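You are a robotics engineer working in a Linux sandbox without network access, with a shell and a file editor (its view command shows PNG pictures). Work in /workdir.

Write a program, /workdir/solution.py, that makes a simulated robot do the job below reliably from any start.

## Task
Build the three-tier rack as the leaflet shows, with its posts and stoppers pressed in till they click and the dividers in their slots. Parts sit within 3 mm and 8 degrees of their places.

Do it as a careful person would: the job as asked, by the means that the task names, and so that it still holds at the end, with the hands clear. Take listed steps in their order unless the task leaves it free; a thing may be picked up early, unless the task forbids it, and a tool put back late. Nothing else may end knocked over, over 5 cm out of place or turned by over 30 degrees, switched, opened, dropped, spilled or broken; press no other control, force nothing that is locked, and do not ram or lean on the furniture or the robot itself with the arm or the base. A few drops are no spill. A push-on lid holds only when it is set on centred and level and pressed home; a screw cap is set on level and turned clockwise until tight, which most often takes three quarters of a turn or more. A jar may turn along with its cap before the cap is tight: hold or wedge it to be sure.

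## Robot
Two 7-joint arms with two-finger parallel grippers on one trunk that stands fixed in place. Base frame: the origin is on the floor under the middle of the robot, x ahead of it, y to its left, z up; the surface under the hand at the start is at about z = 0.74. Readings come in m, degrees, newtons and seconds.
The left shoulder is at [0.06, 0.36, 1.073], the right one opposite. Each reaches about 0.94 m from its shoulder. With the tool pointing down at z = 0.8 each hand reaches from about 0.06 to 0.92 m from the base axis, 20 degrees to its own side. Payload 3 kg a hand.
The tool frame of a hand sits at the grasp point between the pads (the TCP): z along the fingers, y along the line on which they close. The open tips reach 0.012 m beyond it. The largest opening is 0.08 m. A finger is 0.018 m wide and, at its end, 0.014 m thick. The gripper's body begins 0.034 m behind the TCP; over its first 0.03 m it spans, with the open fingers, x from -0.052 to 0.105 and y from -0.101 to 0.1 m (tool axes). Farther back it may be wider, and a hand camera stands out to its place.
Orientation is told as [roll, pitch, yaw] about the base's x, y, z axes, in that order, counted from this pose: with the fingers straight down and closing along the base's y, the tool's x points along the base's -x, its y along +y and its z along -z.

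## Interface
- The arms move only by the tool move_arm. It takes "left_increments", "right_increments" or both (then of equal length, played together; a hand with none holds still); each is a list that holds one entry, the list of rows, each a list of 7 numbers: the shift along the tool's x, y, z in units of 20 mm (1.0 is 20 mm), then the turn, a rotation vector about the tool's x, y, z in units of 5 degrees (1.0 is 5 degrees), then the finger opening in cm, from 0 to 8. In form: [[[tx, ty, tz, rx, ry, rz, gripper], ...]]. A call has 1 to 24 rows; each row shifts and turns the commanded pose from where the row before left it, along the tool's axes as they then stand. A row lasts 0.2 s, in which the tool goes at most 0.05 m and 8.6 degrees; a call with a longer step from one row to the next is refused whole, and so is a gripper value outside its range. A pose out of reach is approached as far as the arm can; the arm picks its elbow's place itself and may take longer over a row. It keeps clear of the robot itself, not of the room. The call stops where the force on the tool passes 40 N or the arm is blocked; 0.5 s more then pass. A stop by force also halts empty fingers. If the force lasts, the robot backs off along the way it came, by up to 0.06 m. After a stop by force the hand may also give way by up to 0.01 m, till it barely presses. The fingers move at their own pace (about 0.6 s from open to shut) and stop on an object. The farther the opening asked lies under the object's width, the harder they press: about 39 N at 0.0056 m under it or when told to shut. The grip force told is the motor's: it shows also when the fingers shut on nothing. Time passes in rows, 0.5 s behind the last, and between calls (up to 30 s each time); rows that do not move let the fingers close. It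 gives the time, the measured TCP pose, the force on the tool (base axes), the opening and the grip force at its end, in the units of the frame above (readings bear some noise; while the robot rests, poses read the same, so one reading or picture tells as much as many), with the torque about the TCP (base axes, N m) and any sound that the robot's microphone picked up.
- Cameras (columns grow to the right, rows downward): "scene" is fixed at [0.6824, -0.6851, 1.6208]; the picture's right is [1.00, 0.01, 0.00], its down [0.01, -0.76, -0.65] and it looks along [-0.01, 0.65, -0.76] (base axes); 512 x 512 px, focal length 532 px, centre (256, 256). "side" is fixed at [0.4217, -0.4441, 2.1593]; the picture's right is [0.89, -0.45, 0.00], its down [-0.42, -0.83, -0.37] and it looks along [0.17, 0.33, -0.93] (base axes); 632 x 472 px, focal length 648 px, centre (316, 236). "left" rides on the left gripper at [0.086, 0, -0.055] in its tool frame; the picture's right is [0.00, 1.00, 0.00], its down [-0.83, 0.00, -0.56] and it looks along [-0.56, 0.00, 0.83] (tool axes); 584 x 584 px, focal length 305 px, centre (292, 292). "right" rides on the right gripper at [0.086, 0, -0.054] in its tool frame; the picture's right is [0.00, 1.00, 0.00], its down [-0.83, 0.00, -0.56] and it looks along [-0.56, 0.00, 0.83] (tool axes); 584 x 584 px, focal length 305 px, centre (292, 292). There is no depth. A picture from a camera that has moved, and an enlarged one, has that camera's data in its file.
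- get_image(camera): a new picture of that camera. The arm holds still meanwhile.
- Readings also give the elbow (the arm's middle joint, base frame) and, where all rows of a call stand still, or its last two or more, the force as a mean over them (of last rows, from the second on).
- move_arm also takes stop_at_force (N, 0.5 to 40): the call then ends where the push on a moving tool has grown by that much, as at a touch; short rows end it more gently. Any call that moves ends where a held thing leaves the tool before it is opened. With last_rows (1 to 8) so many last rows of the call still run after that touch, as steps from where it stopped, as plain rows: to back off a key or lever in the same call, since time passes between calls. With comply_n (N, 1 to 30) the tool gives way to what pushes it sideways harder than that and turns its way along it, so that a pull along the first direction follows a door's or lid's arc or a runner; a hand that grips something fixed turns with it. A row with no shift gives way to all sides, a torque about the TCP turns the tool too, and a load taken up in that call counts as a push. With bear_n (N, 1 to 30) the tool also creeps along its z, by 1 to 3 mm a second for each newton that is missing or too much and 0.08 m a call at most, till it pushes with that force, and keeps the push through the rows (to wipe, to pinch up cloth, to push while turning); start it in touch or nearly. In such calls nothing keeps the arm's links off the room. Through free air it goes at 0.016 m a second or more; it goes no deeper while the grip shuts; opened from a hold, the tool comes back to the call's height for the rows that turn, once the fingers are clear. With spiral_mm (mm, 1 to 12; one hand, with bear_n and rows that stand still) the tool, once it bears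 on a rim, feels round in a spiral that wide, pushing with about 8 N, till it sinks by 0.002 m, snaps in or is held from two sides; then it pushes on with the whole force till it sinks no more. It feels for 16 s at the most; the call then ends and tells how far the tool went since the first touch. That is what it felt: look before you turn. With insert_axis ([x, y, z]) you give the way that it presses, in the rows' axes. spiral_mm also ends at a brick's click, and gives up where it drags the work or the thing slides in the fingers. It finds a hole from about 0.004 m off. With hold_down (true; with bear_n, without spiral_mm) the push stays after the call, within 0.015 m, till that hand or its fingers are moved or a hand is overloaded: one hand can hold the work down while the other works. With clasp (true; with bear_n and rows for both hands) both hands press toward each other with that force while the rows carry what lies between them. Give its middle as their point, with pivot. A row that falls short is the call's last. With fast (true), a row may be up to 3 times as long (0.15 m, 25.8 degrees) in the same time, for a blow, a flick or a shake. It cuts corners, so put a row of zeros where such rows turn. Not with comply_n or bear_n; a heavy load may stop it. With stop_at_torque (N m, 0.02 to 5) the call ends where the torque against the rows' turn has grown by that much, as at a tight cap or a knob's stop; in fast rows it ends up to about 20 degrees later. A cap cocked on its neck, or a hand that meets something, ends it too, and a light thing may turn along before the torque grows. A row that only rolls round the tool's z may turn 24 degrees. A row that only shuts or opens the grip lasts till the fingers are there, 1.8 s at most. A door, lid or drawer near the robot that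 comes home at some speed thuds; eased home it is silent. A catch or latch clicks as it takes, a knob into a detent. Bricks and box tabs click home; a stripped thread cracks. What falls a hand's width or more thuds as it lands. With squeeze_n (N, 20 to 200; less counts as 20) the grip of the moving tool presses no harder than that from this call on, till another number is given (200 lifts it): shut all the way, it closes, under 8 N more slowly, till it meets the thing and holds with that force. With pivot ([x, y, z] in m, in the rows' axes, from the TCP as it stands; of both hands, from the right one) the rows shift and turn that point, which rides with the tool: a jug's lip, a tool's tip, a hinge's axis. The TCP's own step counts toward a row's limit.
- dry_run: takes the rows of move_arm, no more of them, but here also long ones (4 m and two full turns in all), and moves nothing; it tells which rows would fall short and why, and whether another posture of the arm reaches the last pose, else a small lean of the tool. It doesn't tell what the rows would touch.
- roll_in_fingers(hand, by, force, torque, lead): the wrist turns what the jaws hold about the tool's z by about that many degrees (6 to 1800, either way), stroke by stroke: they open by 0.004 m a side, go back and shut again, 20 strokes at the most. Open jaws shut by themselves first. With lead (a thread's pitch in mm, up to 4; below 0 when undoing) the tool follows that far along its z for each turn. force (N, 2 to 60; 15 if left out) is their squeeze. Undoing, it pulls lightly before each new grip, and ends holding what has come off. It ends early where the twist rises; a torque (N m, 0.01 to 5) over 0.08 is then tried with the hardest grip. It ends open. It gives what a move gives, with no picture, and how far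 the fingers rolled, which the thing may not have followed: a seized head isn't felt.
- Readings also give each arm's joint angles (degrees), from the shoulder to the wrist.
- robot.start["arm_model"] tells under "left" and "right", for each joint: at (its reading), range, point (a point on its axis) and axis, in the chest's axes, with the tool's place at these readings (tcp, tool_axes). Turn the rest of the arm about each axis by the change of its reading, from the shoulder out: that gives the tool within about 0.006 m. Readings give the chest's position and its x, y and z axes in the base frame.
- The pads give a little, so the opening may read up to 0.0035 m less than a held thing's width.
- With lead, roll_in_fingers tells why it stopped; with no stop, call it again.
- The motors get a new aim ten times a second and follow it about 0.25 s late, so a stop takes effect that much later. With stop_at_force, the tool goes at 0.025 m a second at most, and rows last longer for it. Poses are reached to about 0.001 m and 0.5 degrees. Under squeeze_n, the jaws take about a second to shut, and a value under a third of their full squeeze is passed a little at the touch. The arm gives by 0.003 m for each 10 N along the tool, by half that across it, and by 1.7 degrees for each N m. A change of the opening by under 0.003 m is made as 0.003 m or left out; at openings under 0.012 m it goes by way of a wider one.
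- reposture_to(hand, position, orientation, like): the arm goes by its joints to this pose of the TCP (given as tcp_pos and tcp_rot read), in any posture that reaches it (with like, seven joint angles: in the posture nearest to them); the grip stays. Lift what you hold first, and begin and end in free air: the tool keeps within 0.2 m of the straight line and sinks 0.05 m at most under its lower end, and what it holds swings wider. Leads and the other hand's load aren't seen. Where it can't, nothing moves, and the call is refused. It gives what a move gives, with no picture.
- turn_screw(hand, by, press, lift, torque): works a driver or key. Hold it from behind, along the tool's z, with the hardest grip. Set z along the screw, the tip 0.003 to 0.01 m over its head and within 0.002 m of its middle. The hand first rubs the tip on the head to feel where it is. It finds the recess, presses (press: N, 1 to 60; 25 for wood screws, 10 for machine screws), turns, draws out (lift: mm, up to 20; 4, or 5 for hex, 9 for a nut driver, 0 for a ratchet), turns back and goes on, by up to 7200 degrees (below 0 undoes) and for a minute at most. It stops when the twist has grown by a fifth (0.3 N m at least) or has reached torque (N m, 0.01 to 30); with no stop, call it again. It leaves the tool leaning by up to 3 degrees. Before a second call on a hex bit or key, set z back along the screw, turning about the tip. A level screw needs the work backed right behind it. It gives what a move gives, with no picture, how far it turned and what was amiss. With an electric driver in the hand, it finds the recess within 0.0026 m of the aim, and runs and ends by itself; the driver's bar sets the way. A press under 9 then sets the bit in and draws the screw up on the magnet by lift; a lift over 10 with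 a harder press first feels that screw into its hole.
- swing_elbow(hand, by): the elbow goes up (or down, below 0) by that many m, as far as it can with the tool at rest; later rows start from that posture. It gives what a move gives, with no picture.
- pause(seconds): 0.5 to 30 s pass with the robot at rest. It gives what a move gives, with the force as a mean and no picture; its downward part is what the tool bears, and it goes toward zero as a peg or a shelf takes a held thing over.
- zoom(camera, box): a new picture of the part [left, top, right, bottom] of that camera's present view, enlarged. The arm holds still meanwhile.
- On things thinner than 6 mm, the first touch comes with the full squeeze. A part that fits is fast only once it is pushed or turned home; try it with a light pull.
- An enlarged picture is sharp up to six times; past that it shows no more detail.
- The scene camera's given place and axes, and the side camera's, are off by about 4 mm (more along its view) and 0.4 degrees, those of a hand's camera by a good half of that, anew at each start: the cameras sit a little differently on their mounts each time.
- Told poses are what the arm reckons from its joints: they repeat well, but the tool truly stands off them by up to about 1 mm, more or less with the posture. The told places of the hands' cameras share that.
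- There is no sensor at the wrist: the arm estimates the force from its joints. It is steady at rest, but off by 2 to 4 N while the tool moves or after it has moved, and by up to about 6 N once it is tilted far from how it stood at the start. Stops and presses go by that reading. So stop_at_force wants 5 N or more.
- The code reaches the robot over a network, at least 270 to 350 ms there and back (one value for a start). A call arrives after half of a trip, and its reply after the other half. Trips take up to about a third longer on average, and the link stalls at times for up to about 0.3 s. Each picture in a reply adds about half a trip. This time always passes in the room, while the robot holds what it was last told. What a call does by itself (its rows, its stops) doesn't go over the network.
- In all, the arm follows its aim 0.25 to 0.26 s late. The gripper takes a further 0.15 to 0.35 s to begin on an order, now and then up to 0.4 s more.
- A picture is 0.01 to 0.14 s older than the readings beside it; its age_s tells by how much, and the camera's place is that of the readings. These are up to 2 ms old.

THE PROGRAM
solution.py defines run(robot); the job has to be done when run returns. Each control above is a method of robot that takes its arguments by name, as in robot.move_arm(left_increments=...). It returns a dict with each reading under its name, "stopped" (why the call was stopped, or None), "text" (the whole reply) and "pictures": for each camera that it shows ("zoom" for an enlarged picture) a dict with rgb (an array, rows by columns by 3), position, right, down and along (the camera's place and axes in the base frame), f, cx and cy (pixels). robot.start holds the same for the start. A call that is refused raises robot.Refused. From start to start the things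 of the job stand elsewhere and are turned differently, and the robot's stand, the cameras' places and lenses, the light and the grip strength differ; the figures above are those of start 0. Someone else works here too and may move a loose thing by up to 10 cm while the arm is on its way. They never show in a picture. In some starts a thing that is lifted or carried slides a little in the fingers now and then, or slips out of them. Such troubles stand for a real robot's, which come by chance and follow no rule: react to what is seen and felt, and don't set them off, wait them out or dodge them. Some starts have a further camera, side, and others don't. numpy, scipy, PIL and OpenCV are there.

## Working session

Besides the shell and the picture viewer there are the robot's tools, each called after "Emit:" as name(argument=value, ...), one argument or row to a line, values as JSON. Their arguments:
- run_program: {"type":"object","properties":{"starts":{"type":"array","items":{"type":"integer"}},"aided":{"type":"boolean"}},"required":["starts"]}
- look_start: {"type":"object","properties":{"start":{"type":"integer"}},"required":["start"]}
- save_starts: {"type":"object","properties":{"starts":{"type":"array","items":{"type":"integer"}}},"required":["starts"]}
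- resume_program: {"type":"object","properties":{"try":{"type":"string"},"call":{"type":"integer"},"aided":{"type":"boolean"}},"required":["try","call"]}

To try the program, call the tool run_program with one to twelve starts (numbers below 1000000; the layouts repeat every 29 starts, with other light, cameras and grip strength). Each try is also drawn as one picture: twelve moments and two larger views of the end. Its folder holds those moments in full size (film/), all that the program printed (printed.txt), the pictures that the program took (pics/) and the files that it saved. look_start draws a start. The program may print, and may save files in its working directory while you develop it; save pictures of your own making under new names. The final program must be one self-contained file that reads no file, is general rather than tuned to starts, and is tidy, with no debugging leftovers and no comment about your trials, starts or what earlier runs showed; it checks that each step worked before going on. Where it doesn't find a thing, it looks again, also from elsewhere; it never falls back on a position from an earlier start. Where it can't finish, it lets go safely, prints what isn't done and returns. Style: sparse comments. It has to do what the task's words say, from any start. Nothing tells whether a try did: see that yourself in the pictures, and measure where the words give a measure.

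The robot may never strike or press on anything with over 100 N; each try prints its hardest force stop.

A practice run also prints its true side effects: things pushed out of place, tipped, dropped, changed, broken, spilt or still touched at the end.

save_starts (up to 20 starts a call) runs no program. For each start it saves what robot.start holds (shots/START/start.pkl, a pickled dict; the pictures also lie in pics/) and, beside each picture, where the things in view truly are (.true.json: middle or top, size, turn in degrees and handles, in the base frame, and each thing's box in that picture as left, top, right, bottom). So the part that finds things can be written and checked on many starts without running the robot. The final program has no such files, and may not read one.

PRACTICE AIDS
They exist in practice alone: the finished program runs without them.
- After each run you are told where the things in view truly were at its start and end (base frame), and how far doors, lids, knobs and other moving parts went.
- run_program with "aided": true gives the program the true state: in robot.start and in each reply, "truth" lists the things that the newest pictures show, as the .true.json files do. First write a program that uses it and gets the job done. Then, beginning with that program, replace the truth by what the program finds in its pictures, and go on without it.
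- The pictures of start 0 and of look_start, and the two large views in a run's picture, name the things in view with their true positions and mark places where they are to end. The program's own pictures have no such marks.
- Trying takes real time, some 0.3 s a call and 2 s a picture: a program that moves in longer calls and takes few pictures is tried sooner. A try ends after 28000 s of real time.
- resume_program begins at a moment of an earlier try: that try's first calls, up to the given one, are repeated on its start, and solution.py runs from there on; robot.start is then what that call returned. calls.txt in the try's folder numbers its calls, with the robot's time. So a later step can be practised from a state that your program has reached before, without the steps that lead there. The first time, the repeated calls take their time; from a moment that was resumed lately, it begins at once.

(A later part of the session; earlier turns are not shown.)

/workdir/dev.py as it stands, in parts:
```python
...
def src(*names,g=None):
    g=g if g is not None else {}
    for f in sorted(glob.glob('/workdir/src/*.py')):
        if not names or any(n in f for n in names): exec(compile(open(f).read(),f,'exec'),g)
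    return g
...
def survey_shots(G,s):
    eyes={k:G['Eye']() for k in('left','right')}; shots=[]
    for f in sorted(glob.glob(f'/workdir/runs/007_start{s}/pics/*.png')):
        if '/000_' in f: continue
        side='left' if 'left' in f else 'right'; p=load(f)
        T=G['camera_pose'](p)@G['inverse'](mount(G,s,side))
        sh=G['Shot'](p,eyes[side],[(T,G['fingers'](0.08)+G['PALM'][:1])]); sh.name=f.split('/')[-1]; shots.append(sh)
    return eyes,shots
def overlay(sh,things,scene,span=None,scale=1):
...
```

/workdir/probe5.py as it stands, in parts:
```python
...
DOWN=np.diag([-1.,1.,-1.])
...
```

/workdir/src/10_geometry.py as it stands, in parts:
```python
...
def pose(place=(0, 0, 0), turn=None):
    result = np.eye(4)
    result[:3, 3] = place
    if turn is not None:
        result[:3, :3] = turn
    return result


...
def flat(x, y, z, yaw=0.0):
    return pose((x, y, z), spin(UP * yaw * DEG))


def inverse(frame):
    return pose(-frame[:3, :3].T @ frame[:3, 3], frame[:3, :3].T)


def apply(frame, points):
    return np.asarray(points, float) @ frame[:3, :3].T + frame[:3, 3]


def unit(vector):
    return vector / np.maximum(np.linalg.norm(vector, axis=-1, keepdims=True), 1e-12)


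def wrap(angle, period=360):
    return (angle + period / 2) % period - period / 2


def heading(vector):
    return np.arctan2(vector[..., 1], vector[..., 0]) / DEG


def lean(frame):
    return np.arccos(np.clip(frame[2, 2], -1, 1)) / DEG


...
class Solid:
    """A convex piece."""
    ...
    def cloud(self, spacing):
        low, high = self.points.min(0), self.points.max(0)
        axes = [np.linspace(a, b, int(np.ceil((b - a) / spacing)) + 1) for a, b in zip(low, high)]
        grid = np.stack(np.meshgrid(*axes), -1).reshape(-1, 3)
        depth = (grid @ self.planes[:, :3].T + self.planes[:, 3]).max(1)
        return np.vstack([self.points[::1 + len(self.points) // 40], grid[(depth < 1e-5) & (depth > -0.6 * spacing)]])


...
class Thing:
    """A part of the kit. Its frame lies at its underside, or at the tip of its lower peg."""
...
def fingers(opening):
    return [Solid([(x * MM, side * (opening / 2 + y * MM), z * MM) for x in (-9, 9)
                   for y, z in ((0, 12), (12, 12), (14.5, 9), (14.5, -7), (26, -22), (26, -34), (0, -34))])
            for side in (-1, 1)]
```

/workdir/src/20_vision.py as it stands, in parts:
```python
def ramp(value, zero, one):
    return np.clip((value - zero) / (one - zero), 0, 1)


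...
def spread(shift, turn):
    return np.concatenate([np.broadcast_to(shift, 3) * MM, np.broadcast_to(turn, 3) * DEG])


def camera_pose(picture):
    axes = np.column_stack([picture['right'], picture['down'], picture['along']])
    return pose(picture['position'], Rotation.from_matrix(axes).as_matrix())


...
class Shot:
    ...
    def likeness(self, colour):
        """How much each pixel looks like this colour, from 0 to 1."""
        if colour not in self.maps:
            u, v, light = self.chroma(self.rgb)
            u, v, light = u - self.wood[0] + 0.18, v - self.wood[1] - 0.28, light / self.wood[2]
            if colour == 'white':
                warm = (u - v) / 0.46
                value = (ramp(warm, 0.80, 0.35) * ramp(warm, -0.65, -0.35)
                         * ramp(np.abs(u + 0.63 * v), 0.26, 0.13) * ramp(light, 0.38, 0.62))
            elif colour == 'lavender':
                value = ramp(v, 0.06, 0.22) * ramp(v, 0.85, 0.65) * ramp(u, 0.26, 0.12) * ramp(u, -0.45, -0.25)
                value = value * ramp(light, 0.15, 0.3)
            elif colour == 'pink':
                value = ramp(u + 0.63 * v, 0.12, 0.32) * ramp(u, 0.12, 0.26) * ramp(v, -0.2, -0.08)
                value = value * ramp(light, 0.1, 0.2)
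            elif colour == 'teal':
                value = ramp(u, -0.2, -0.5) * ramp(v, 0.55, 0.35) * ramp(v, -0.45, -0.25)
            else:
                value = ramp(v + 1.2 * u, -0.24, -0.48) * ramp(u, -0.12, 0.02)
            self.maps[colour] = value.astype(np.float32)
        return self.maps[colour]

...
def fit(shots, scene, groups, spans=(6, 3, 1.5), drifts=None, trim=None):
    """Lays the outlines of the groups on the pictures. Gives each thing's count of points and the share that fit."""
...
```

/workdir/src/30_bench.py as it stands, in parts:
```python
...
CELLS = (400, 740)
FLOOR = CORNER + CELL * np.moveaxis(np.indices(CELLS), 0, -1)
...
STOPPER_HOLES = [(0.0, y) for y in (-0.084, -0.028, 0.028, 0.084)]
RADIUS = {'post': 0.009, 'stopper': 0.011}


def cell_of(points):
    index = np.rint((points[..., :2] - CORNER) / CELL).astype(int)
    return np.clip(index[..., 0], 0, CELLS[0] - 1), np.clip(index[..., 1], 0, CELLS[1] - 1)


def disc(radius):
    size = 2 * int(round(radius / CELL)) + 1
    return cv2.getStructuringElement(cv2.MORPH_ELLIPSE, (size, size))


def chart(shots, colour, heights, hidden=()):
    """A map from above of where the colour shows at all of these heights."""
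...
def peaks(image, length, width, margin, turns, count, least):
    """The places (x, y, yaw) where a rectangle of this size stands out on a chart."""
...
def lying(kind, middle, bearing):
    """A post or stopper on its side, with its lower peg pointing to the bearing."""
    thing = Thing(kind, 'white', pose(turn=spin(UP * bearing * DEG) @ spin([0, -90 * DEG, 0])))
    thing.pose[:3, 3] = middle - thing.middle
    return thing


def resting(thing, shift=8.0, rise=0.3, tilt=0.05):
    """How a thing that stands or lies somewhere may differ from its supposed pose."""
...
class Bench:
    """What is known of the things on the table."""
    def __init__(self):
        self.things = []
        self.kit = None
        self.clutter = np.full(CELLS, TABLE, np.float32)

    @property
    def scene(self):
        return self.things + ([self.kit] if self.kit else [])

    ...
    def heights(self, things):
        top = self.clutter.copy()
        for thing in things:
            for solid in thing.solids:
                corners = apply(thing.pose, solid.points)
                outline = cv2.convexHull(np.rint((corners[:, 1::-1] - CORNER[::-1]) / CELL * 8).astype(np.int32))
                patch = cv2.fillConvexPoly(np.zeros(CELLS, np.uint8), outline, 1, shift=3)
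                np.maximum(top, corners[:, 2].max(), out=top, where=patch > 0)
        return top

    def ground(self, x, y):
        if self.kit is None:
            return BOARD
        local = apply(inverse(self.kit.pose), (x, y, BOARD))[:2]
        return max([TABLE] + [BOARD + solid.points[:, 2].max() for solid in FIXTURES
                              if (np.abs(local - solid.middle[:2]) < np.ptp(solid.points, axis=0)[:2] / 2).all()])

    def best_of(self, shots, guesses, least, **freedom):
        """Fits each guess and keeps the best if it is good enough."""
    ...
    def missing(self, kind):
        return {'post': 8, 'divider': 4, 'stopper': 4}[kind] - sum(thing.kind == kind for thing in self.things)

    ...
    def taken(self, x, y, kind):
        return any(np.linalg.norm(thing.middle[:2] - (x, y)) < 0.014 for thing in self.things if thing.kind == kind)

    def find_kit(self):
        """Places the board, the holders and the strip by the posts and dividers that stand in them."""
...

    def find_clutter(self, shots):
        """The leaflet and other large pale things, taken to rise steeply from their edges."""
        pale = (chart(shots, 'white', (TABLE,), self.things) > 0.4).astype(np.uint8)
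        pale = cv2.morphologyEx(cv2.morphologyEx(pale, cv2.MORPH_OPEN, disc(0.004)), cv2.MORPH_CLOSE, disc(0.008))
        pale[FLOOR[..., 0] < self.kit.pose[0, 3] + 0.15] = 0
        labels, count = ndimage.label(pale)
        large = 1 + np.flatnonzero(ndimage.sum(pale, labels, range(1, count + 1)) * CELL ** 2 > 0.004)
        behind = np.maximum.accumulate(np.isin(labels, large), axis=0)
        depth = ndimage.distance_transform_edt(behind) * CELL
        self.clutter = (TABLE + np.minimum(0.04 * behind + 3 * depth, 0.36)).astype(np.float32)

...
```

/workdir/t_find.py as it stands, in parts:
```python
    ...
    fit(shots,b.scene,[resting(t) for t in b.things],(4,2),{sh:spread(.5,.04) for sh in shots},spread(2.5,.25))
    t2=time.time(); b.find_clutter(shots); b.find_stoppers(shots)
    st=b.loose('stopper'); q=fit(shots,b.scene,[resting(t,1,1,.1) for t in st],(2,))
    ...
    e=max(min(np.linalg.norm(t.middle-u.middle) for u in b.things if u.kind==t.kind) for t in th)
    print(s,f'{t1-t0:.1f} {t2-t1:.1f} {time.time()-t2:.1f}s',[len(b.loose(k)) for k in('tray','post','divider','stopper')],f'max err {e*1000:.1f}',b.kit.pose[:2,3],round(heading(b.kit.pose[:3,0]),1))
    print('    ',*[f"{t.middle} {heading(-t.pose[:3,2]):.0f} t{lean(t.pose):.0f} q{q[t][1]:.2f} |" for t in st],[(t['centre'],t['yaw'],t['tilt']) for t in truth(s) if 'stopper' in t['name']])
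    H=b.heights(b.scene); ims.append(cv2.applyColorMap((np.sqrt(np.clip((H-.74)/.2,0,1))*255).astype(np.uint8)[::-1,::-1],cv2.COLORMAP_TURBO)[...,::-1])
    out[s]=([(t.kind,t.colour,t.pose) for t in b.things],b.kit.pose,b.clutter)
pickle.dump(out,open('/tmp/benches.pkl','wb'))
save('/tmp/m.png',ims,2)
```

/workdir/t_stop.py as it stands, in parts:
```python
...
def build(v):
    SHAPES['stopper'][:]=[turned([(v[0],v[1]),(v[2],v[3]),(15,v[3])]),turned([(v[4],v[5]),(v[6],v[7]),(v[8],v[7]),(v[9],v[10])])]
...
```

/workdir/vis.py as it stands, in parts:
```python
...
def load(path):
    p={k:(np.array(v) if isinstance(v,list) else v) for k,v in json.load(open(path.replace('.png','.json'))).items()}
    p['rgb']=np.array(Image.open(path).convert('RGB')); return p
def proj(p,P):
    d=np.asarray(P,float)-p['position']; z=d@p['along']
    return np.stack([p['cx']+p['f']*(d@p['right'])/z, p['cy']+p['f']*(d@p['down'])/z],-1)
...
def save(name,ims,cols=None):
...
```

View /tmp/m.png

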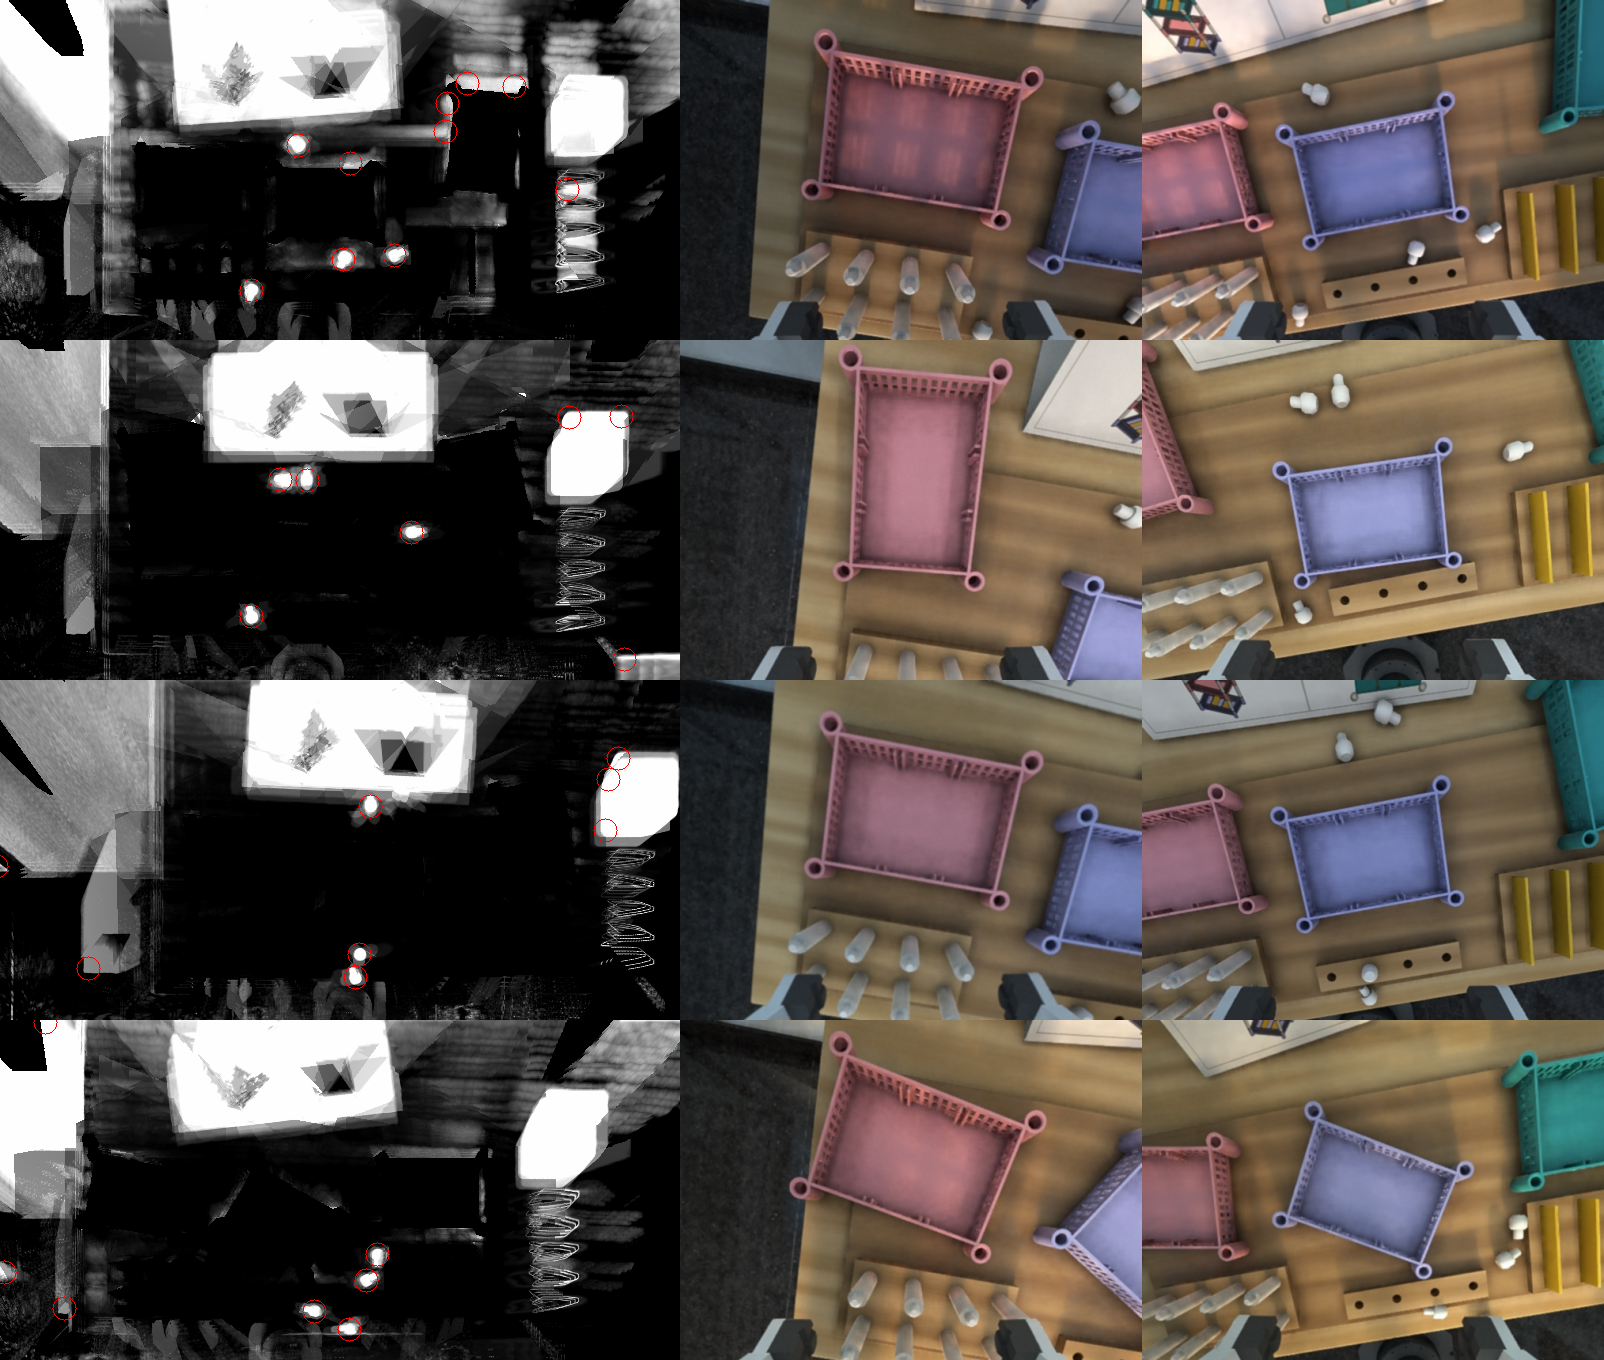

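```bash
cd /workdir && python - <<'EOF'
from vis import *
from scipy.optimize import least_squares
p=load('runs/008_start21/pics/000_side.png')
px=np.array([(386,146),(489,272),(597,160),(456,47)])
def corners(v):
    x,y,a,w,h,l=v; u=np.array([-np.sin(a),np.cos(a),0]); n=np.array([np.cos(a)*np.sin(l),np.sin(a)*np.sin(l),np.cos(l)]); o=np.array([x,y,.741])
    return np.array([o+u*w/2,o-u*w/2,o-u*w/2+n*h,o+u*w/2+n*h])
r=least_squares(lambda v:(proj(p,corners(v))-px).ravel(),[1,0,0,.4,.3,.4]); print(r.x,np.degrees(r.x[[2,5]]),r.fun.round(1))
EOF
cat > t_leaf.py <<'EOF'
from dev import *
G=src('10_','20_','30_'); globals().update(G)
np.set_printoptions(precision=3,suppress=True,linewidth=170)
ims=[]
for s in (4,22,19,28,23,13,17,21):
    eyes,shots=survey_shots(G,s); b=Bench()
    for k,c,p in pickle.load(open('/tmp/benches.pkl','rb'))[s][0]:
        if k!='stopper': b.things.append(Thing(k,c,p))
    b.find_kit()
    fit(shots,b.scene,[resting(t,1) for t in b.things],(8,4,2),{sh:spread(.5,.04) for sh in shots},spread(2.5,.25))
    image=chart(shots,'white',(TABLE,),b.things)
    image[FLOOR[...,0]>1.12]=0
    x,y,yaw=peaks(image,.42,.04,.015,90,1,-1)[0]
    L=Thing('tray','white',flat(x,y,TABLE,wrap(yaw-90,180))@pose((-.022,0,0))); a=np.radians(25)
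    L.solids=[Solid([(h*np.sin(a)+d,w,h*np.cos(a)) for h in(0,.31) for w in(-.21,.21) for d in(0,.004)])]
    p0=L.pose.copy(); q=fit(shots,b.scene+[L],[resting(L,10)],(20,10,5,3))
    print(s,p0[:2,3],round(heading(p0[:3,0])),L.pose[:2,3],round(heading(L.pose[:3,0]),1),q[L],apply(inverse(b.kit.pose),L.pose[:3,3]))
    if len(ims)<6: ims+=[overlay(shots[k],[L],b.scene+[L],.003,.85)[::-1,::-1] for k in (0,4,5)]
save('/tmp/m.png',ims,3)
EOF
python t_leaf.py
```

```text
[1.04569579 0.00931428 0.04896725 0.43181094 0.29420675 0.57469223] [ 2.80561685 32.92743924] [-0.8  1.5  0.5 -1.5 -0.3  1.5  0.6 -1.5]
4 [0.922 0.032] 4 [0.923 0.033] 4.0 (942, 0.5828025477707006) [ 0.345  0.081 -0.008]
22 [ 0.938 -0.106] -4 [ 0.94  -0.108] -2.5 (912, 0.48135964912280704) [ 0.35   0.042 -0.007]
19 [0.96  0.024] 6 [0.961 0.023] 6.9 (870, 0.4954022988505747) [ 0.37   0.023 -0.008]
28 [1.046 0.129] -8 [1.046 0.127] -7.2 (716, 0.47067039106145253) [ 0.361  0.065 -0.007]
23 [ 0.962 -0.048] 0 [ 0.963 -0.049] 1.3 (1010, 0.45742574257425744) [ 0.373  0.002 -0.007]
13 [ 0.932 -0.122] 0 [ 0.933 -0.121] -0.4 (1589, 0.5047199496538703) [ 0.335 -0.006 -0.008]
17 [ 1.078 -0.042] 0 [ 1.093 -0.041] 0.8 (612, 0.08333333333333333) [ 0.496  0.007 -0.008]
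21 [ 1.034 -0.012] 4 [ 1.037 -0.012] 4.0 (779, 0.3851091142490372) [ 0.347  0.038 -0.007]
```

View /tmp/m.png

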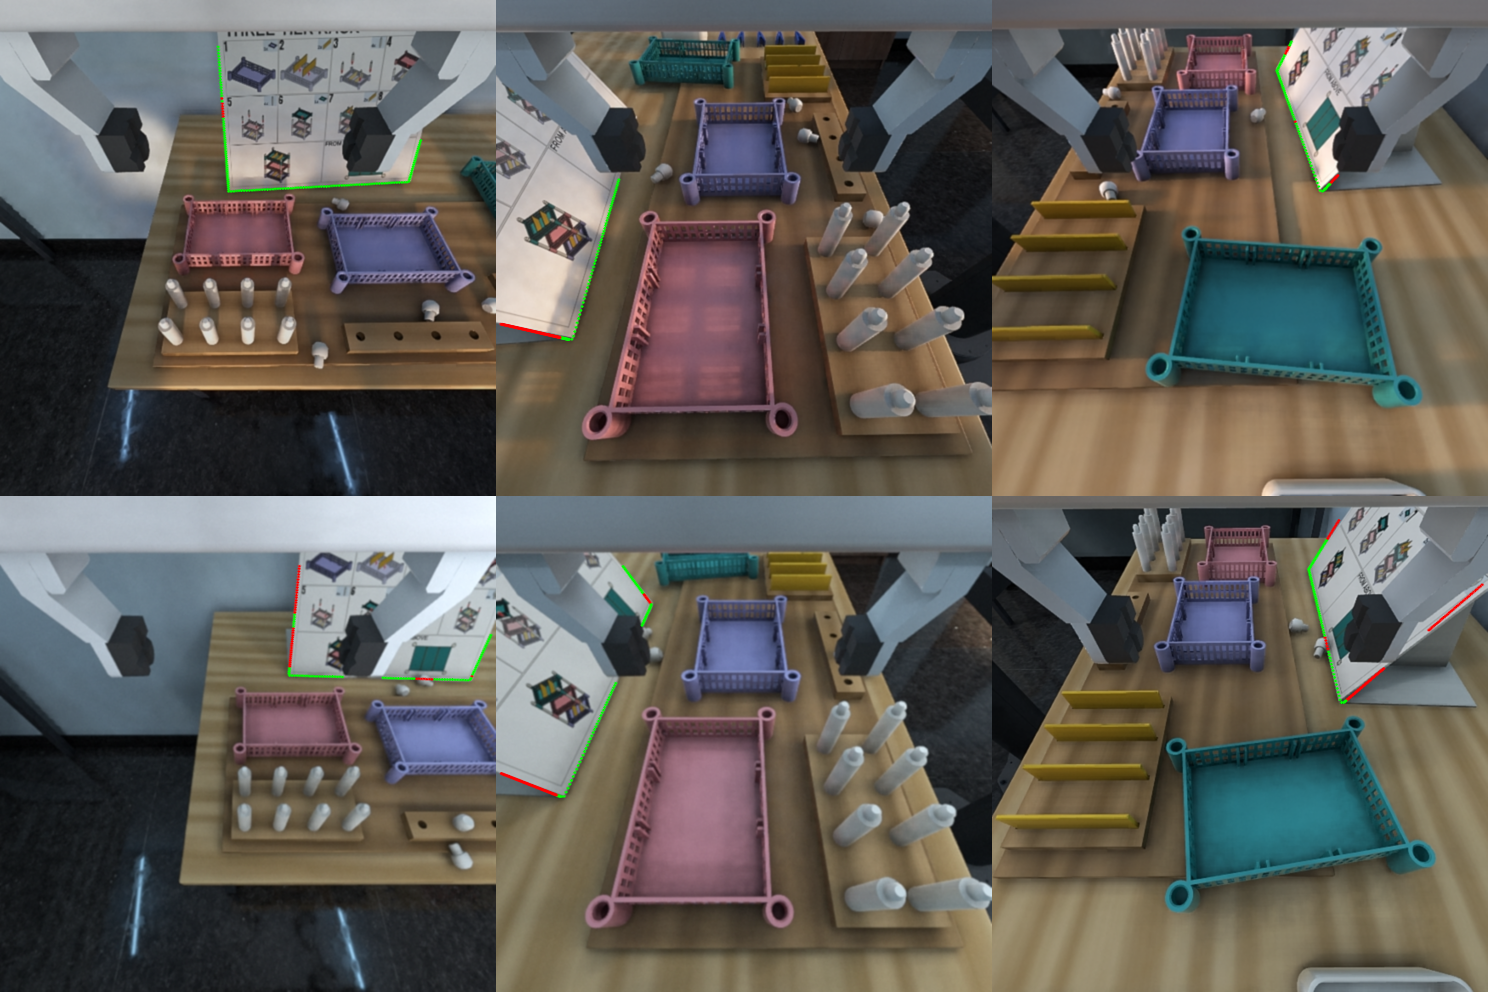

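```bash
cd /workdir && python - <<'EOF'
s=open('src/30_bench.py').read()
s=s.replace("RADIUS = {'post': 0.009, 'stopper': 0.011}\n","""RADIUS = {'post': 0.009, 'stopper': 0.011}
LEAFLET = Solid([(up * 0.5 + back, across, up * 0.866) for up in (0, 0.297) for across in (-0.21, 0.21)
                 for back in (0, 0.004)])
""")
s=s.replace("""        self.kit = None
        self.clutter = np.full(CELLS, TABLE, np.float32)
""","""        self.kit = self.leaflet = None
        self.bare = np.zeros(CELLS, bool)
        self.doubts = []
""")
s=s.replace("return self.things + ([self.kit] if self.kit else [])","return self.things + [thing for thing in (self.kit, self.leaflet) if thing]")
s=s.replace("""        top = self.clutter.copy()
        for thing in things:
""","""        top = np.full(CELLS, TABLE, np.float32)
        if self.leaflet:
            back, across = np.moveaxis((FLOOR - self.leaflet.pose[:2, 3]) @ self.leaflet.pose[:2, :2], -1, 0)
            top += np.clip(1.75 * back, 0, 0.265) * (np.abs(across) < 0.215)
        for thing in things + ([self.kit] if self.kit else []):
""")
a=s.index("    def find_clutter")
s=s[:a]+'''    def find_leaflet(self, shots):
        image = cv2.morphologyEx(chart(shots, 'white', (TABLE,), self.things), cv2.MORPH_CLOSE, disc(0.03))
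        image[np.abs(FLOOR[..., 1] - self.kit.pose[1, 3]) > 0.38] = 0
        image[FLOOR[..., 0] < self.kit.pose[0, 3] + 0.25] = 0
        for x, y, yaw in sorted(peaks(image, 0.42, 0.04, 0.015, 60, 3, 0.1)):
            leaflet = Thing('tray', 'white', flat(x, y, TABLE, wrap(yaw - 90, 180)) @ pose((-0.022, 0, 0)))
            leaflet.solids = [LEAFLET]
            if fit(shots, self.scene + [leaflet], [resting(leaflet, 10)], (25, 12, 6, 3))[leaflet][1] > 0.2:
                self.leaflet = leaflet
                return

    def find_table(self, shots):
        seen = (chart(shots, 'wood', (TABLE,), self.things) > 0.5).astype(np.uint8)
        self.bare = cv2.morphologyEx(seen, cv2.MORPH_CLOSE, disc(0.02)) > 0

    def guesses(self, kind, x, y, bearings):
        levels = {self.ground(x + a, y + b) for a, b in itertools.product((-0.008, 0.008), repeat=2)}
        return [lying(kind, (x, y, level + RADIUS[kind]), bearing) for level in levels for bearing in bearings]

    def find_stoppers(self, shots):
        self.doubts = []
        if not self.missing('stopper'):
            return
        holes = apply(self.kit.pose, np.pad(STOPPER_HOLES, ((0, 0), (0, 1))))[:, :2]
        hidden = [thing for thing in self.scene if thing is not self.kit]
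        image = np.max([chart(shots, 'white', (z,), hidden) for z in (0.752, 0.761, 0.773)], axis=0)
        local = (FLOOR - self.kit.pose[:2, 3]) @ self.kit.pose[:2, :2]
        near = (np.abs(local[..., 0] - 0.16) < 0.27) & (np.abs(local[..., 1]) < 0.45)
        spots = [(x, y) for x, y, _ in peaks(image, 0.016, 0.016, 0.012, 1, 30, 0.2) if near[cell_of(np.array([x, y]))]]
        for x, y in spots[:self.missing('stopper') + 3] * 2:
            if self.missing('stopper') and not self.taken(x, y, 'stopper'):
                upright = [Thing('stopper', 'white', flat(*hole, HOLDER - PEG))
                           for hole in holes if np.linalg.norm(hole - (x, y)) < 0.02]
                self.best_of(shots, self.guesses('stopper', x, y, range(0, 360, 60)) + upright, 0.5, rise=3, tilt=1)
        self.doubts = [spot for spot in spots if not self.taken(*spot, 'stopper')]
'''
open('src/30_bench.py','w').write(s)
s=open('src/20_vision.py').read()
s=s.replace("""            elif colour == 'lavender':""","""            elif colour == 'wood':
                value = ramp(u - v, 0.05, 0.2) * ramp(light, 0.3, 0.5)
            elif colour == 'lavender':""")
open('src/20_vision.py','w').write(s)
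s=open('t_find.py').read()
s=s.replace("b.find_clutter(shots);","b.find_leaflet(shots); b.find_table(shots);").replace("H=b.heights(b.scene);","H=b.heights(b.things)+.003*b.bare;").replace("b.clutter)","b.leaflet.pose,b.bare)").replace("b.kit.pose[:2,3],","b.leaflet.pose[:2,3],len(b.doubts),")
s=s.replace("save('/tmp/m.png',ims,2)","save('/tmp/m.png',[cv2.resize(i,None,fx=.55,fy=.55) for i in ims],4)")
open('t_find.py','w').write(s)
EOF
python t_find.py
```

```text
23 4.6 4.1 4.4s [3, 8, 4, 4] max err 1.2 [ 0.959 -0.049] 4 -0.0
     [ 0.594 -0.192  0.761] -100 t90 q0.81 | [ 0.661 -0.19   0.761] -69 t90 q0.84 | [0.556 0.101 0.76 ] 8 t91 q0.76 | [ 0.623 -0.049  0.761] -8 t91 q0.83 | [([0.562, 0.103, 0.76], 8.0, 90)]
4 4.1 3.6 4.1s [3, 8, 4, 4] max err 1.4 [0.923 0.033] 13 0.5
     [0.559 0.095 0.761] 166 t89 q0.83 | [ 0.627 -0.19   0.761] -64 t91 q0.90 | [ 0.623 -0.091  0.761] 154 t89 q0.89 | [0.848 0.001 0.76 ] 56 t89 q0.81 | [([0.63, -0.196, 0.76], -64.0, 90)]
13 3.9 3.6 3.7s [3, 8, 4, 4] max err 1.1 [ 0.931 -0.122] 6 0.6
     [ 0.692 -0.264  0.76 ] 83 t90 q0.92 | [0.61  0.047 0.76 ] -94 t91 q0.90 | [ 0.575 -0.246  0.76 ] 68 t90 q0.81 | [ 0.522 -0.147  0.752] -69 t75 q0.67 | [([0.61, 0.041, 0.76], -94.0, 90)]
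17 4.1 3.6 3.8s [3, 8, 4, 4] max err 1.9 [ 0.931 -0.041] 4 0.7
     [ 0.754 -0.226  0.761] -83 t90 q0.92 | [0.584 0.095 0.761] 14 t91 q0.85 | [ 0.859 -0.014  0.762] -3 t91 q0.83 | [0.858 0.027 0.762] 76 t90 q0.87 | [([0.859, 0.033, 0.76], 75.0, 90)]
19 4.1 3.4 3.8s [3, 8, 4, 4] max err 1.0 [0.959 0.023] 5 -0.0
     [ 0.558 -0.03   0.76 ] 76 t91 q0.75 | [ 0.618 -0.134  0.76 ] -62 t90 q0.83 | [ 0.523 -0.103  0.751] 88 t91 q0.58 | [ 0.669 -0.157  0.76 ] 175 t91 q0.88 | [([0.523, -0.097, 0.751], 178.0, 90)]
21 3.8 3.3 3.7s [3, 8, 4, 4] max err 1.7 [ 1.033 -0.012] 5 -0.0
     [0.728 0.116 0.761] -6 t90 q0.83 | [ 0.735 -0.124  0.761] -145 t90 q0.85 | [0.667 0.107 0.761] -120 t90 q0.92 | [ 0.732 -0.041  0.761] 144 t90 q0.87 | [([0.735, 0.115, 0.76], -6.0, 90)]
22 3.9 3.6 3.9s [3, 8, 4, 4] max err 0.5 [ 0.938 -0.108] 4 -0.0
     [ 0.59  -0.121  0.773] 104 t0 q0.99 | [ 0.543 -0.112  0.751] 19 t105 q0.85 | [ 0.923 -0.2    0.752] -118 t72 q0.65 | [ 0.888 -0.143  0.752] 3 t74 q0.77 | [([0.894, -0.142, 0.75], -30.0, 72)]
28 4.0 3.5 3.6s [3, 8, 4, 4] max err 1.7 [1.043 0.128] 4 -1.6
     [ 0.768 -0.076  0.759] -75 t90 q0.90 | [ 0.653 -0.07   0.759] -95 t90 q0.87 | [0.678 0.203 0.759] -19 t91 q0.86 | [0.627 0.078 0.75 ] -125 t91 q0.80 | [([0.683, 0.202, 0.76], -19.0, 90)]
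```

View /tmp/m.png

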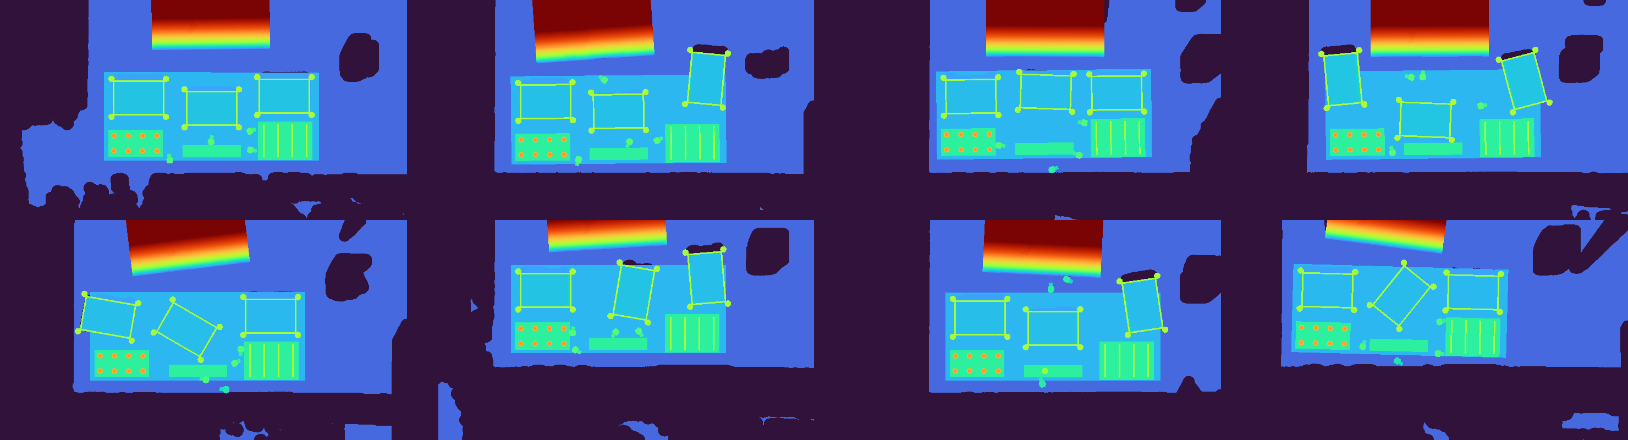

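```bash
cd /workdir && wc -l src/*.py
grep -h "stopped\|STOP" runs/006_start23/printed.txt | head -3 | cut -c1-400; grep -h "^ins\|snap" runs/006_start23/printed.txt | cut -c1-500
```

```text
  154 src/10_geometry.py
  250 src/20_vision.py
  217 src/30_bench.py
  621 total
STOP stopped in row 10 (right hand): the force on the tool changed by as much as was asked; the commanded pose now lies on the row's line, as far along as the tool got
ins t 32.9 [0.7444, -0.0799, 0.7841] [0.2, 0.1, 0.1] F [-0.9, 1.0, -1.2] T [-0.07, -0.18, 0.06] w 0.004 30.0 stopped in row 10 (right hand): the force on the tool changed by as much as was asked; the commanded pose now lies on the row's line, as far along as the tool got ["stopped in row 10 (right hand): the force on the tool changed by as much as was asked; the commanded pose now lies on the row'
ins t 32.9 [0.7444, -0.0799, 0.7841] [0.2, 0.1, 0.1] F [-0.9, 1.0, -1.2] T [-0.07, -0.18, 0.06] w 0.004 30.0 stopped in row 10 (right hand): the force on the tool changed by as much as was asked; the commanded pose now lies on the row's line, as far along as the tool got ["stopped in row 10 (right hand): the force on the tool changed by as much as was asked; the commanded pose now lies on the row's line, as far along as the tool got"]
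dn t 77.7 [0.676, 0.0488, 0.8441] [0.0, -0.1, -0.2] F [-2.9, 3.5, 17.9] T [0.01, -0.25, 0.22] w 0.0181 30.8 None ['heard: snap']
```

```bash
cd /workdir && cat > src/40_arm.py <<'EOF'


class Trouble(Exception):
    """A step went wrong and may be tried again."""


def frames(stances):
    """A stance is x, y, z, yaw, roll and pitch, which tips the hand about its closing axis."""
    stances = np.atleast_2d(stances)
    result = np.tile(np.eye(4), (len(stances), 1, 1))
    result[:, :3, :3] = Rotation.from_euler('ZXY', stances[:, 3:], degrees=True).as_matrix() @ DOWN
    result[:, :3, 3] = stances[:, :3]
    return result


def stance_of(tool, yaw):
    angles = Rotation.from_matrix(tool[..., :3, :3] @ DOWN).as_euler('ZXY', degrees=True)
    angles[..., 0] = yaw + wrap(angles[..., 0] - yaw)
    return np.concatenate([tool[..., :3, 3], angles], -1)


def raised(stance, height):
    return stance + np.array([0, 0, height, 0, 0, 0])


def paced(path, step, turn=7.5):
    """Even steps along a path of stances."""
    path = np.asarray(path)
    moves = np.diff(path, axis=0)
    spans = np.maximum(np.linalg.norm(moves[:, :3], axis=1) / step, np.abs(moves[:, 3:]).sum(1) / turn)
    clock = np.concatenate([[0], np.cumsum(spans + 1e-9)])
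    ticks = np.linspace(0, clock[-1], int(np.ceil(clock[-1])) + 1)
    return np.column_stack([np.interp(ticks, clock, values) for values in path.T])


def rows_along(path, opening):
    tools = frames(path)
    steps = np.linalg.inv(tools[:-1]) @ tools[1:]
    turns = Rotation.from_matrix(steps[:, :3, :3]).as_rotvec(degrees=True)
    return np.column_stack([steps[:, :3, 3] / 0.02, turns / 5, np.full(len(steps), opening * 100)]).tolist()


def square(vectors, to):
    return unit(vectors - (vectors * to).sum(-1, keepdims=True) * to)


class Arm:
    def __init__(self, robot, side):
        start = robot.start
        self.robot, self.side, self.sign = robot, side, 1 if side == 'left' else -1
        chest = pose(start['chest position'], np.transpose(start['chest axes']))
        self.shoulder = apply(chest, start['arm_model'][side]['point'][0])
        self.other = self.held = self.hold = self.stance = None
        self.read(start)
        self.opening = 0.08
        self.clicked = False
        self.eye = Eye()
        self.lens = start['pictures'][side]
        self.mount = inverse(self.tool) @ camera_pose(self.lens)

    def read(self, reply):
        turn = Rotation.from_euler('xyz', reply[f'{self.side}_tcp_rot'], degrees=True).as_matrix() @ DOWN
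        self.tool = pose(reply[f'{self.side}_tcp_pos'], turn)
        self.joints = np.array(reply[f'{self.side}_joint angles'])
        self.force = np.array(reply[f'{self.side}_force'])
        self.width = reply[f'{self.side}_grip_width']
        wound = self.sign * self.joints[6] + heading(self.tool[:3, 3] - self.shoulder)
        self.stance = stance_of(self.tool, wound if self.stance is None else self.stance[3])
        if self.held:
            self.held.pose = self.tool @ self.hold

    def follow(self, path, **options):
        """Plays a path that begins at the present stance. Gives the reason if it was stopped."""
        rows = rows_along(path, self.opening)
        for first in range(0, len(rows), 24):
            reply = self.robot.move_arm(**{f'{self.side}_increments': [rows[first:first + 24]]}, **options)
            self.stance = path[min(first + 24, len(rows))]
            self.read(reply)
            self.other.read(reply)
            self.clicked |= any(word in reply['text'] for word in ('snap', 'click'))
            note_reply(self, reply, path[min(first + 24, len(rows))], options)  #D
            if reply['stopped']:
                return reply['stopped']
        return None

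    def line(self, goal, step=0.02, **options):
        return self.follow(paced([self.stance, goal], step), **options)

    def go(self, path):
        stopped = self.follow(path)
        if stopped:
            raise Trouble(f'the {self.side} arm was stopped: {stopped}')

    def miss(self, goal):
        return np.linalg.norm(self.stance[:3] - goal[:3]) + 0.06 * DEG * np.linalg.norm(self.stance[3:] - goal[3:])

    def settle(self, goal, within=0.6 * MM):
        for _ in range(4):
            if self.miss(goal) < within:
                break
            self.go(paced([self.stance, goal], 0.012))
        if self.miss(goal) > 4 * MM:
            raise Trouble(f'the {self.side} arm falls short')

    def lower(self, depth, force, step):
        return self.line(raised(self.stance, -depth), step, stop_at_force=force)

    def grip(self, opening):
        self.opening = opening
        self.follow(np.array([self.stance, self.stance]))

    def take(self, thing):
        self.held, self.hold = thing, inverse(self.tool) @ thing.pose

    def release(self, opening):
        self.held = None
        self.grip(opening)

    def reaches(self, path):
        try:
            reply = self.robot.dry_run(**{f'{self.side}_increments': [rows_along(path, self.opening)]})
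        except self.robot.Refused:
            return False
        note('   dry', self.side, reply['text'][:260]) if 'every row' not in reply['text'] else None  #D
        return 'every row is in reach' in reply['text']

    def shot(self, about=None, size=None):
        """A picture from the hand camera, enlarged to show this size about a point if one is given."""
        if about is None:
            picture = self.robot.get_image(camera=self.side)['pictures'][self.side]
        else:
            x, y, depth = apply(inverse(self.tool @ self.mount), about)
            f, centre = self.lens['f'], np.array([self.lens['cx'], self.lens['cy']])
            half = int(np.clip(size / 2 * f / max(depth, 0.05), 50, centre.min() - 1))
            middle = np.clip(centre + f * np.array([x, y]) / max(depth, 0.05), half, 2 * centre - half).astype(int)
            box = [*(middle - half).tolist(), *(middle + half).tolist()]
            picture = self.robot.zoom(camera=self.side, box=box)['pictures']['zoom']
        return Shot(picture, self.eye, [(self.tool, fingers(self.width) + PALM),
                                        (self.other.tool, fingers(self.other.width) + PALM + WRIST)])

    def posture(self, stances):
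        """Rough arm postures with the elbow up: stretch, wrist bend and twist, and the wrist's and elbow's places."""
        stances = np.atleast_2d(stances)
        tools = frames(stances)
        pointing = tools[:, :3, 2]
        flange = tools[:, :3, 3] - 0.207 * pointing
        outward = square(flange - self.shoulder, pointing)
        stretch = np.linalg.norm(flange - 0.088 * outward - self.shoulder, axis=1)
        offset = outward
        for _ in range(3):
            wrist = flange - 0.088 * offset
            span = np.linalg.norm(wrist - self.shoulder, axis=1, keepdims=True)
            line = (wrist - self.shoulder) / span
            up = square(UP, line)
            along = np.minimum((span ** 2 + 0.3266 ** 2 - 0.3928 ** 2) / (2 * span), 0.3266)
            elbow = self.shoulder + along * line + np.sqrt(np.maximum(0.3266 ** 2 - along ** 2, 0)) * up
            forearm = unit(wrist - elbow)
            forearm = 0.978 * forearm - 0.21 * square(up, forearm)
            offset = unit(square(forearm, pointing) + 0.3 * outward)
        bend = np.arccos(np.clip((forearm * pointing).sum(1), -1, 1)) / DEG * np.sign((forearm * outward).sum(1))
        twist = np.arctan2(-(offset * tools[:, :3, 1]).sum(1), -(offset * tools[:, :3, 0]).sum(1)) / DEG
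        wound = stances[:, 3] - heading(stances[:, :3] - self.shoulder)
        return stretch, bend, self.sign * (wound + wrap(twist - wound)), wrist, elbow

    def unwound(self, stances):
        """The same poses with the yaw counted within the wrist's range."""
        middle = heading(stances[..., :3] - self.shoulder) - 45 * self.sign
        return np.concatenate([stances[..., :3], (middle + wrap(stances[..., 3] - middle))[..., None],
                               stances[..., 4:]], -1)

    def strain(self, stances, rise=0.0):
        """How awkward each stance is, infinite where it is out of reach."""
        stances = np.atleast_2d(stances)
        stretch, bend, twist, _, _ = self.posture(stances)
        stretch = np.maximum(stretch, self.posture(raised(stances, rise))[0] - 0.004)
        cost = ((np.maximum(stretch - 0.64, 0) / 0.06) ** 2 + 0.5 * (stances[:, 5] / 45) ** 2
                + 1.5 * (np.maximum(25 - bend, 0) / 25) ** 2 + 0.5 * ((twist + 30) / 160) ** 2)
        possible = (stretch < 0.706) & (bend > -20) & (np.abs(twist + 45) < 155) & (np.abs(stances[:, 5]) < 100)
        return np.where(possible, cost, np.inf)

    def forearm(self, stances):
        _, _, _, wrist, elbow = self.posture(stances)
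        return wrist[:, None] + np.linspace(0, 1, 6)[:, None] * (elbow - wrist)[:, None]
EOF
cat > src/50_planning.py <<'EOF'


BODY = np.vstack([solid.cloud(0.01) for solid in PALM + WRIST[:2]] + [solid.cloud(0.014) for solid in WRIST[2:]])
FINGERS = [solid.cloud(0.003) for solid in fingers(0.0)]
CLOUDS = {kind: np.vstack([solid.cloud(0.012 if kind == 'tray' else 0.006) for solid in solids])
          for kind, solids in SHAPES.items()}
PITCHES = (0, -12, 12, -24, 24, -35, 35, -45, 45)
LIFT = 0.02


def finger_cloud(opening):
    return np.vstack([cloud + (0, side * opening / 2, 0) for cloud, side in zip(FINGERS, (-1, 1))])


def hand_cloud(opening, held=None, hold=None):
    return np.vstack([BODY, finger_cloud(opening)[::5]] + ([apply(hold, CLOUDS[held.kind])] if held else []))


class Room:
    """The heights of everything on the table, grown by several margins. The hand comes and goes from above."""

    def __init__(self, bench, things):
        self.top = bench.heights(things)
        beside = np.abs(FLOOR[..., 1] - bench.kit.pose[1, 3]) > 0.43
        self.tight = cv2.dilate(self.top, disc(0.002))
        self.snug = cv2.dilate(self.top, disc(0.006))
        self.wide = cv2.dilate(np.maximum(self.top, np.float32(TABLE + 0.06) * beside), disc(0.018))
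        self.broad = cv2.dilate(self.top, np.ones((61, 61), np.uint8))
        self.known = {}

    @staticmethod
    def sunk(level, points):
        return (level[cell_of(points)] - points[..., 2]).max(-1)

    def crowding(self, arm, stance, opening):
        """How cramped the hand is at a stance, infinite where it would touch."""
        key = (arm.side, opening, *np.rint(stance * (2000, 2000, 2000, 1, 1, 1)))
        if key not in self.known:
            tool = frames(stance)[0]
            tips, body = apply(tool, finger_cloud(opening)), apply(tool, BODY)
            if (self.sunk(self.tight, tips) > -0.8 * MM or self.sunk(self.snug, body) > -3 * MM
                    or self.sunk(self.broad, arm.forearm(stance)[0]) > -0.07):
                self.known[key] = np.inf
            else:
                self.known[key] = (0.4 * ramp(self.sunk(self.snug, tips), 0, 0.006)
                                   + 0.8 * ramp(self.sunk(self.wide, body), -0.012, 0.02))
        return self.known[key]

    def in_sight(self, camera, point):
        line = point + unit(camera - point) * np.arange(0.03, np.linalg.norm(camera - point), 0.005)[:, None]
        return self.sunk(self.tight, line) < 0

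    def route(self, arm, start, goal, cloud, level=False):
        """The corners of a path that goes up, across within reach, and down."""
        path = paced([start, goal], 0.01, 3)
        if len(path) <= 3:
            return [path]
        along = np.linspace(0, 1, len(path))
        if not level:
            path[:, 5] *= 1 - ramp(abs(goal[3] - start[3]), 40, 120) * np.minimum(1.3 * np.sin(np.pi * along), 1)
        low, free = path[:, 2].copy(), ramp(np.minimum(along, 1 - along) * len(path), 0, 4)
        gaps = np.abs(along[:, None] - along) * len(path)
        for _ in range(3):
            excess = np.maximum(arm.posture(path)[0] - 0.695, 0)
            excess = np.max(excess - 0.004 * gaps, axis=1) * free
            path[:, :2] -= 1.1 * excess[:, None] * unit(path[:, :2] - arm.shoulder[:2])
            tools = frames(path)
            points = cloud @ tools[:, :3, :3].transpose(0, 2, 1) + tools[:, None, :3, 3]
            need = path[:, 2] + np.maximum(self.sunk(self.wide, points) + LIFT,
                                           self.sunk(self.broad, arm.forearm(path)) + 0.08)
            need = np.maximum(np.max(need - 0.012 * np.maximum(gaps - 2, 0), axis=1), low)
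            path[:, 2] = np.minimum(np.maximum.accumulate(need), np.maximum.accumulate(need[::-1])[::-1])
        return [np.array([start, path[0]]), path, np.array([path[-1], goal])]


def sweep(legs, step):
    """Rows' stances along the legs of a route, which keep its corners."""
    pieces = [paced(leg, step)[1:] for leg in legs if np.abs(leg[-1] - leg[0]).max() > 1e-5]
    return np.vstack([legs[0][:1], *pieces, legs[-1][-1:]])


def grips(thing, any_way=False):
    """Ways to take hold of a thing: the stance, the opening and a cost."""
    def stances(points, yaws, opening, pitches=PITCHES, rest=None):
        for (point, cost), yaw, pitch in itertools.product(points, yaws, pitches):
            x, y, z = apply(thing.pose, point)
            if rest is not None:
                z = max(z, rest + 0.012 * np.cos(pitch * DEG) + 0.009 * abs(np.sin(pitch * DEG)) + 1.6 * MM)
            yield np.array([x, y, z, yaw, 0, pitch]), opening, cost

    bearing = heading(thing.pose[:3, 0])
    if thing.kind == 'tray':
        for side in (-1, 1):
            yield from stances([((0, side * 0.0615, 0.030), 0)], (bearing, bearing + 180), 0.022)
            yield from stances([((side * 0.0915, 0, 0.030), 0.4)], (bearing + 90, bearing - 90), 0.022)
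    elif thing.kind == 'divider':
        points = [((x, 0, 0.032), 25 * abs(x)) for x in (0, -0.015, 0.015, -0.03, 0.03)]
        yield from stances(points, (bearing, bearing + 180), 0.02)
    elif lean(thing.pose) < 30:
        points = {'post': [(UP * 0.069, 0), (UP * 0.074, 0.3)], 'stopper': [(UP * 0.028, 0), (UP * 0.031, 0.5)]}
        yield from stances(points[thing.kind], range(0, 360, 15), 2 * RADIUS[thing.kind] + 0.014)
    else:
        bearing, rest = heading(thing.pose[:3, 2]), thing.middle[2] - RADIUS[thing.kind]
        if thing.kind == 'post':
            yield from stances([(UP * 0.060, 0), (UP * 0.045, 0.3)], (bearing, bearing + 180), 0.032, rest=rest)
            return
        points = [(UP * 0.024, 0), (UP * 0.027, 0.15), (UP * 0.029, 0.4), (UP * 0.031, 0.8)]
        yield from stances(points, (bearing, bearing + 180), 0.036, rest=rest)
        if any_way:
            for turn, height, opening, cost in ((20, 0.023, 0.04, 0.6), (90, 0.0165, 0.046, 0.8),
                                                (70, 0.018, 0.05, 1.5), (45, 0.022, 0.056, 2.0)):
                yaws = {(bearing + side * turn + back) % 360 for side in (-1, 1) for back in (0, 180)}
                yield from stances([(UP * height, cost)], yaws, opening, rest=rest)


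def alike(kind, goal):
    """The poses that look the same as this one."""
    turns = range(0, 360, 15) if kind in RADIUS and lean(goal) < 30 else (0,) if kind in RADIUS else (0, 180)
    return [goal @ flat(0, 0, 0, turn) for turn in turns]


class Plan:
    def __init__(self, cost, arm, thing, pick, opening, place, goal):
        self.cost, self.arm, self.thing, self.pick, self.opening = cost, arm, thing, pick, opening
        self.place, self.goal = place, goal


def plans(arm, thing, goals, before, after, any_way=False, near=None, count=4):
    """The best ways for an arm to take a thing in one room and to set it at one of the goals in another."""
    picks, openings, costs = (np.array(values) for values in zip(*grips(thing, any_way)))
    picks = arm.unwound(picks)
    costs = costs + arm.strain(picks, 0.1 if thing.kind == 'post' else 0.05)
    if near is not None:
        costs = costs + np.minimum(np.abs(picks - near) @ (20, 20, 20, 0.05, 0, 0.05), 1.5)
    keep = np.flatnonzero(np.isfinite(costs))
    if not len(keep):
        return []
    targets = np.array([goal for goal, _ in goals])
    tools = targets[None] @ (inverse(thing.pose) @ frames(picks[keep]))[:, None]
    places = arm.unwound(stance_of(tools.reshape(-1, 4, 4), 0.0))
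    grip, goal = keep.repeat(len(goals)), np.tile(np.arange(len(goals)), len(keep))
    total = (costs[grip] + np.array([cost for _, cost in goals])[goal] + arm.strain(places, 0.07)
             + np.abs(places[:, 3] - picks[grip, 3]) / 300)
    found, limit = [], np.inf
    for k in np.argsort(total):
        if total[k] >= limit:
            break
        pick, opening = picks[grip[k]], openings[grip[k]]
        cost = total[k] + before.crowding(arm, pick, opening)
        if cost < limit:
            cost += after.crowding(arm, places[k], opening)
        if cost < limit:
            found.append(Plan(cost, arm, thing, pick, opening, places[k], targets[goal[k]]))
            found.sort(key=lambda plan: plan.cost)
            limit = found[count - 1].cost if len(found) >= count else np.inf
    return found[:count]
EOF
```

```text
(no output)
```

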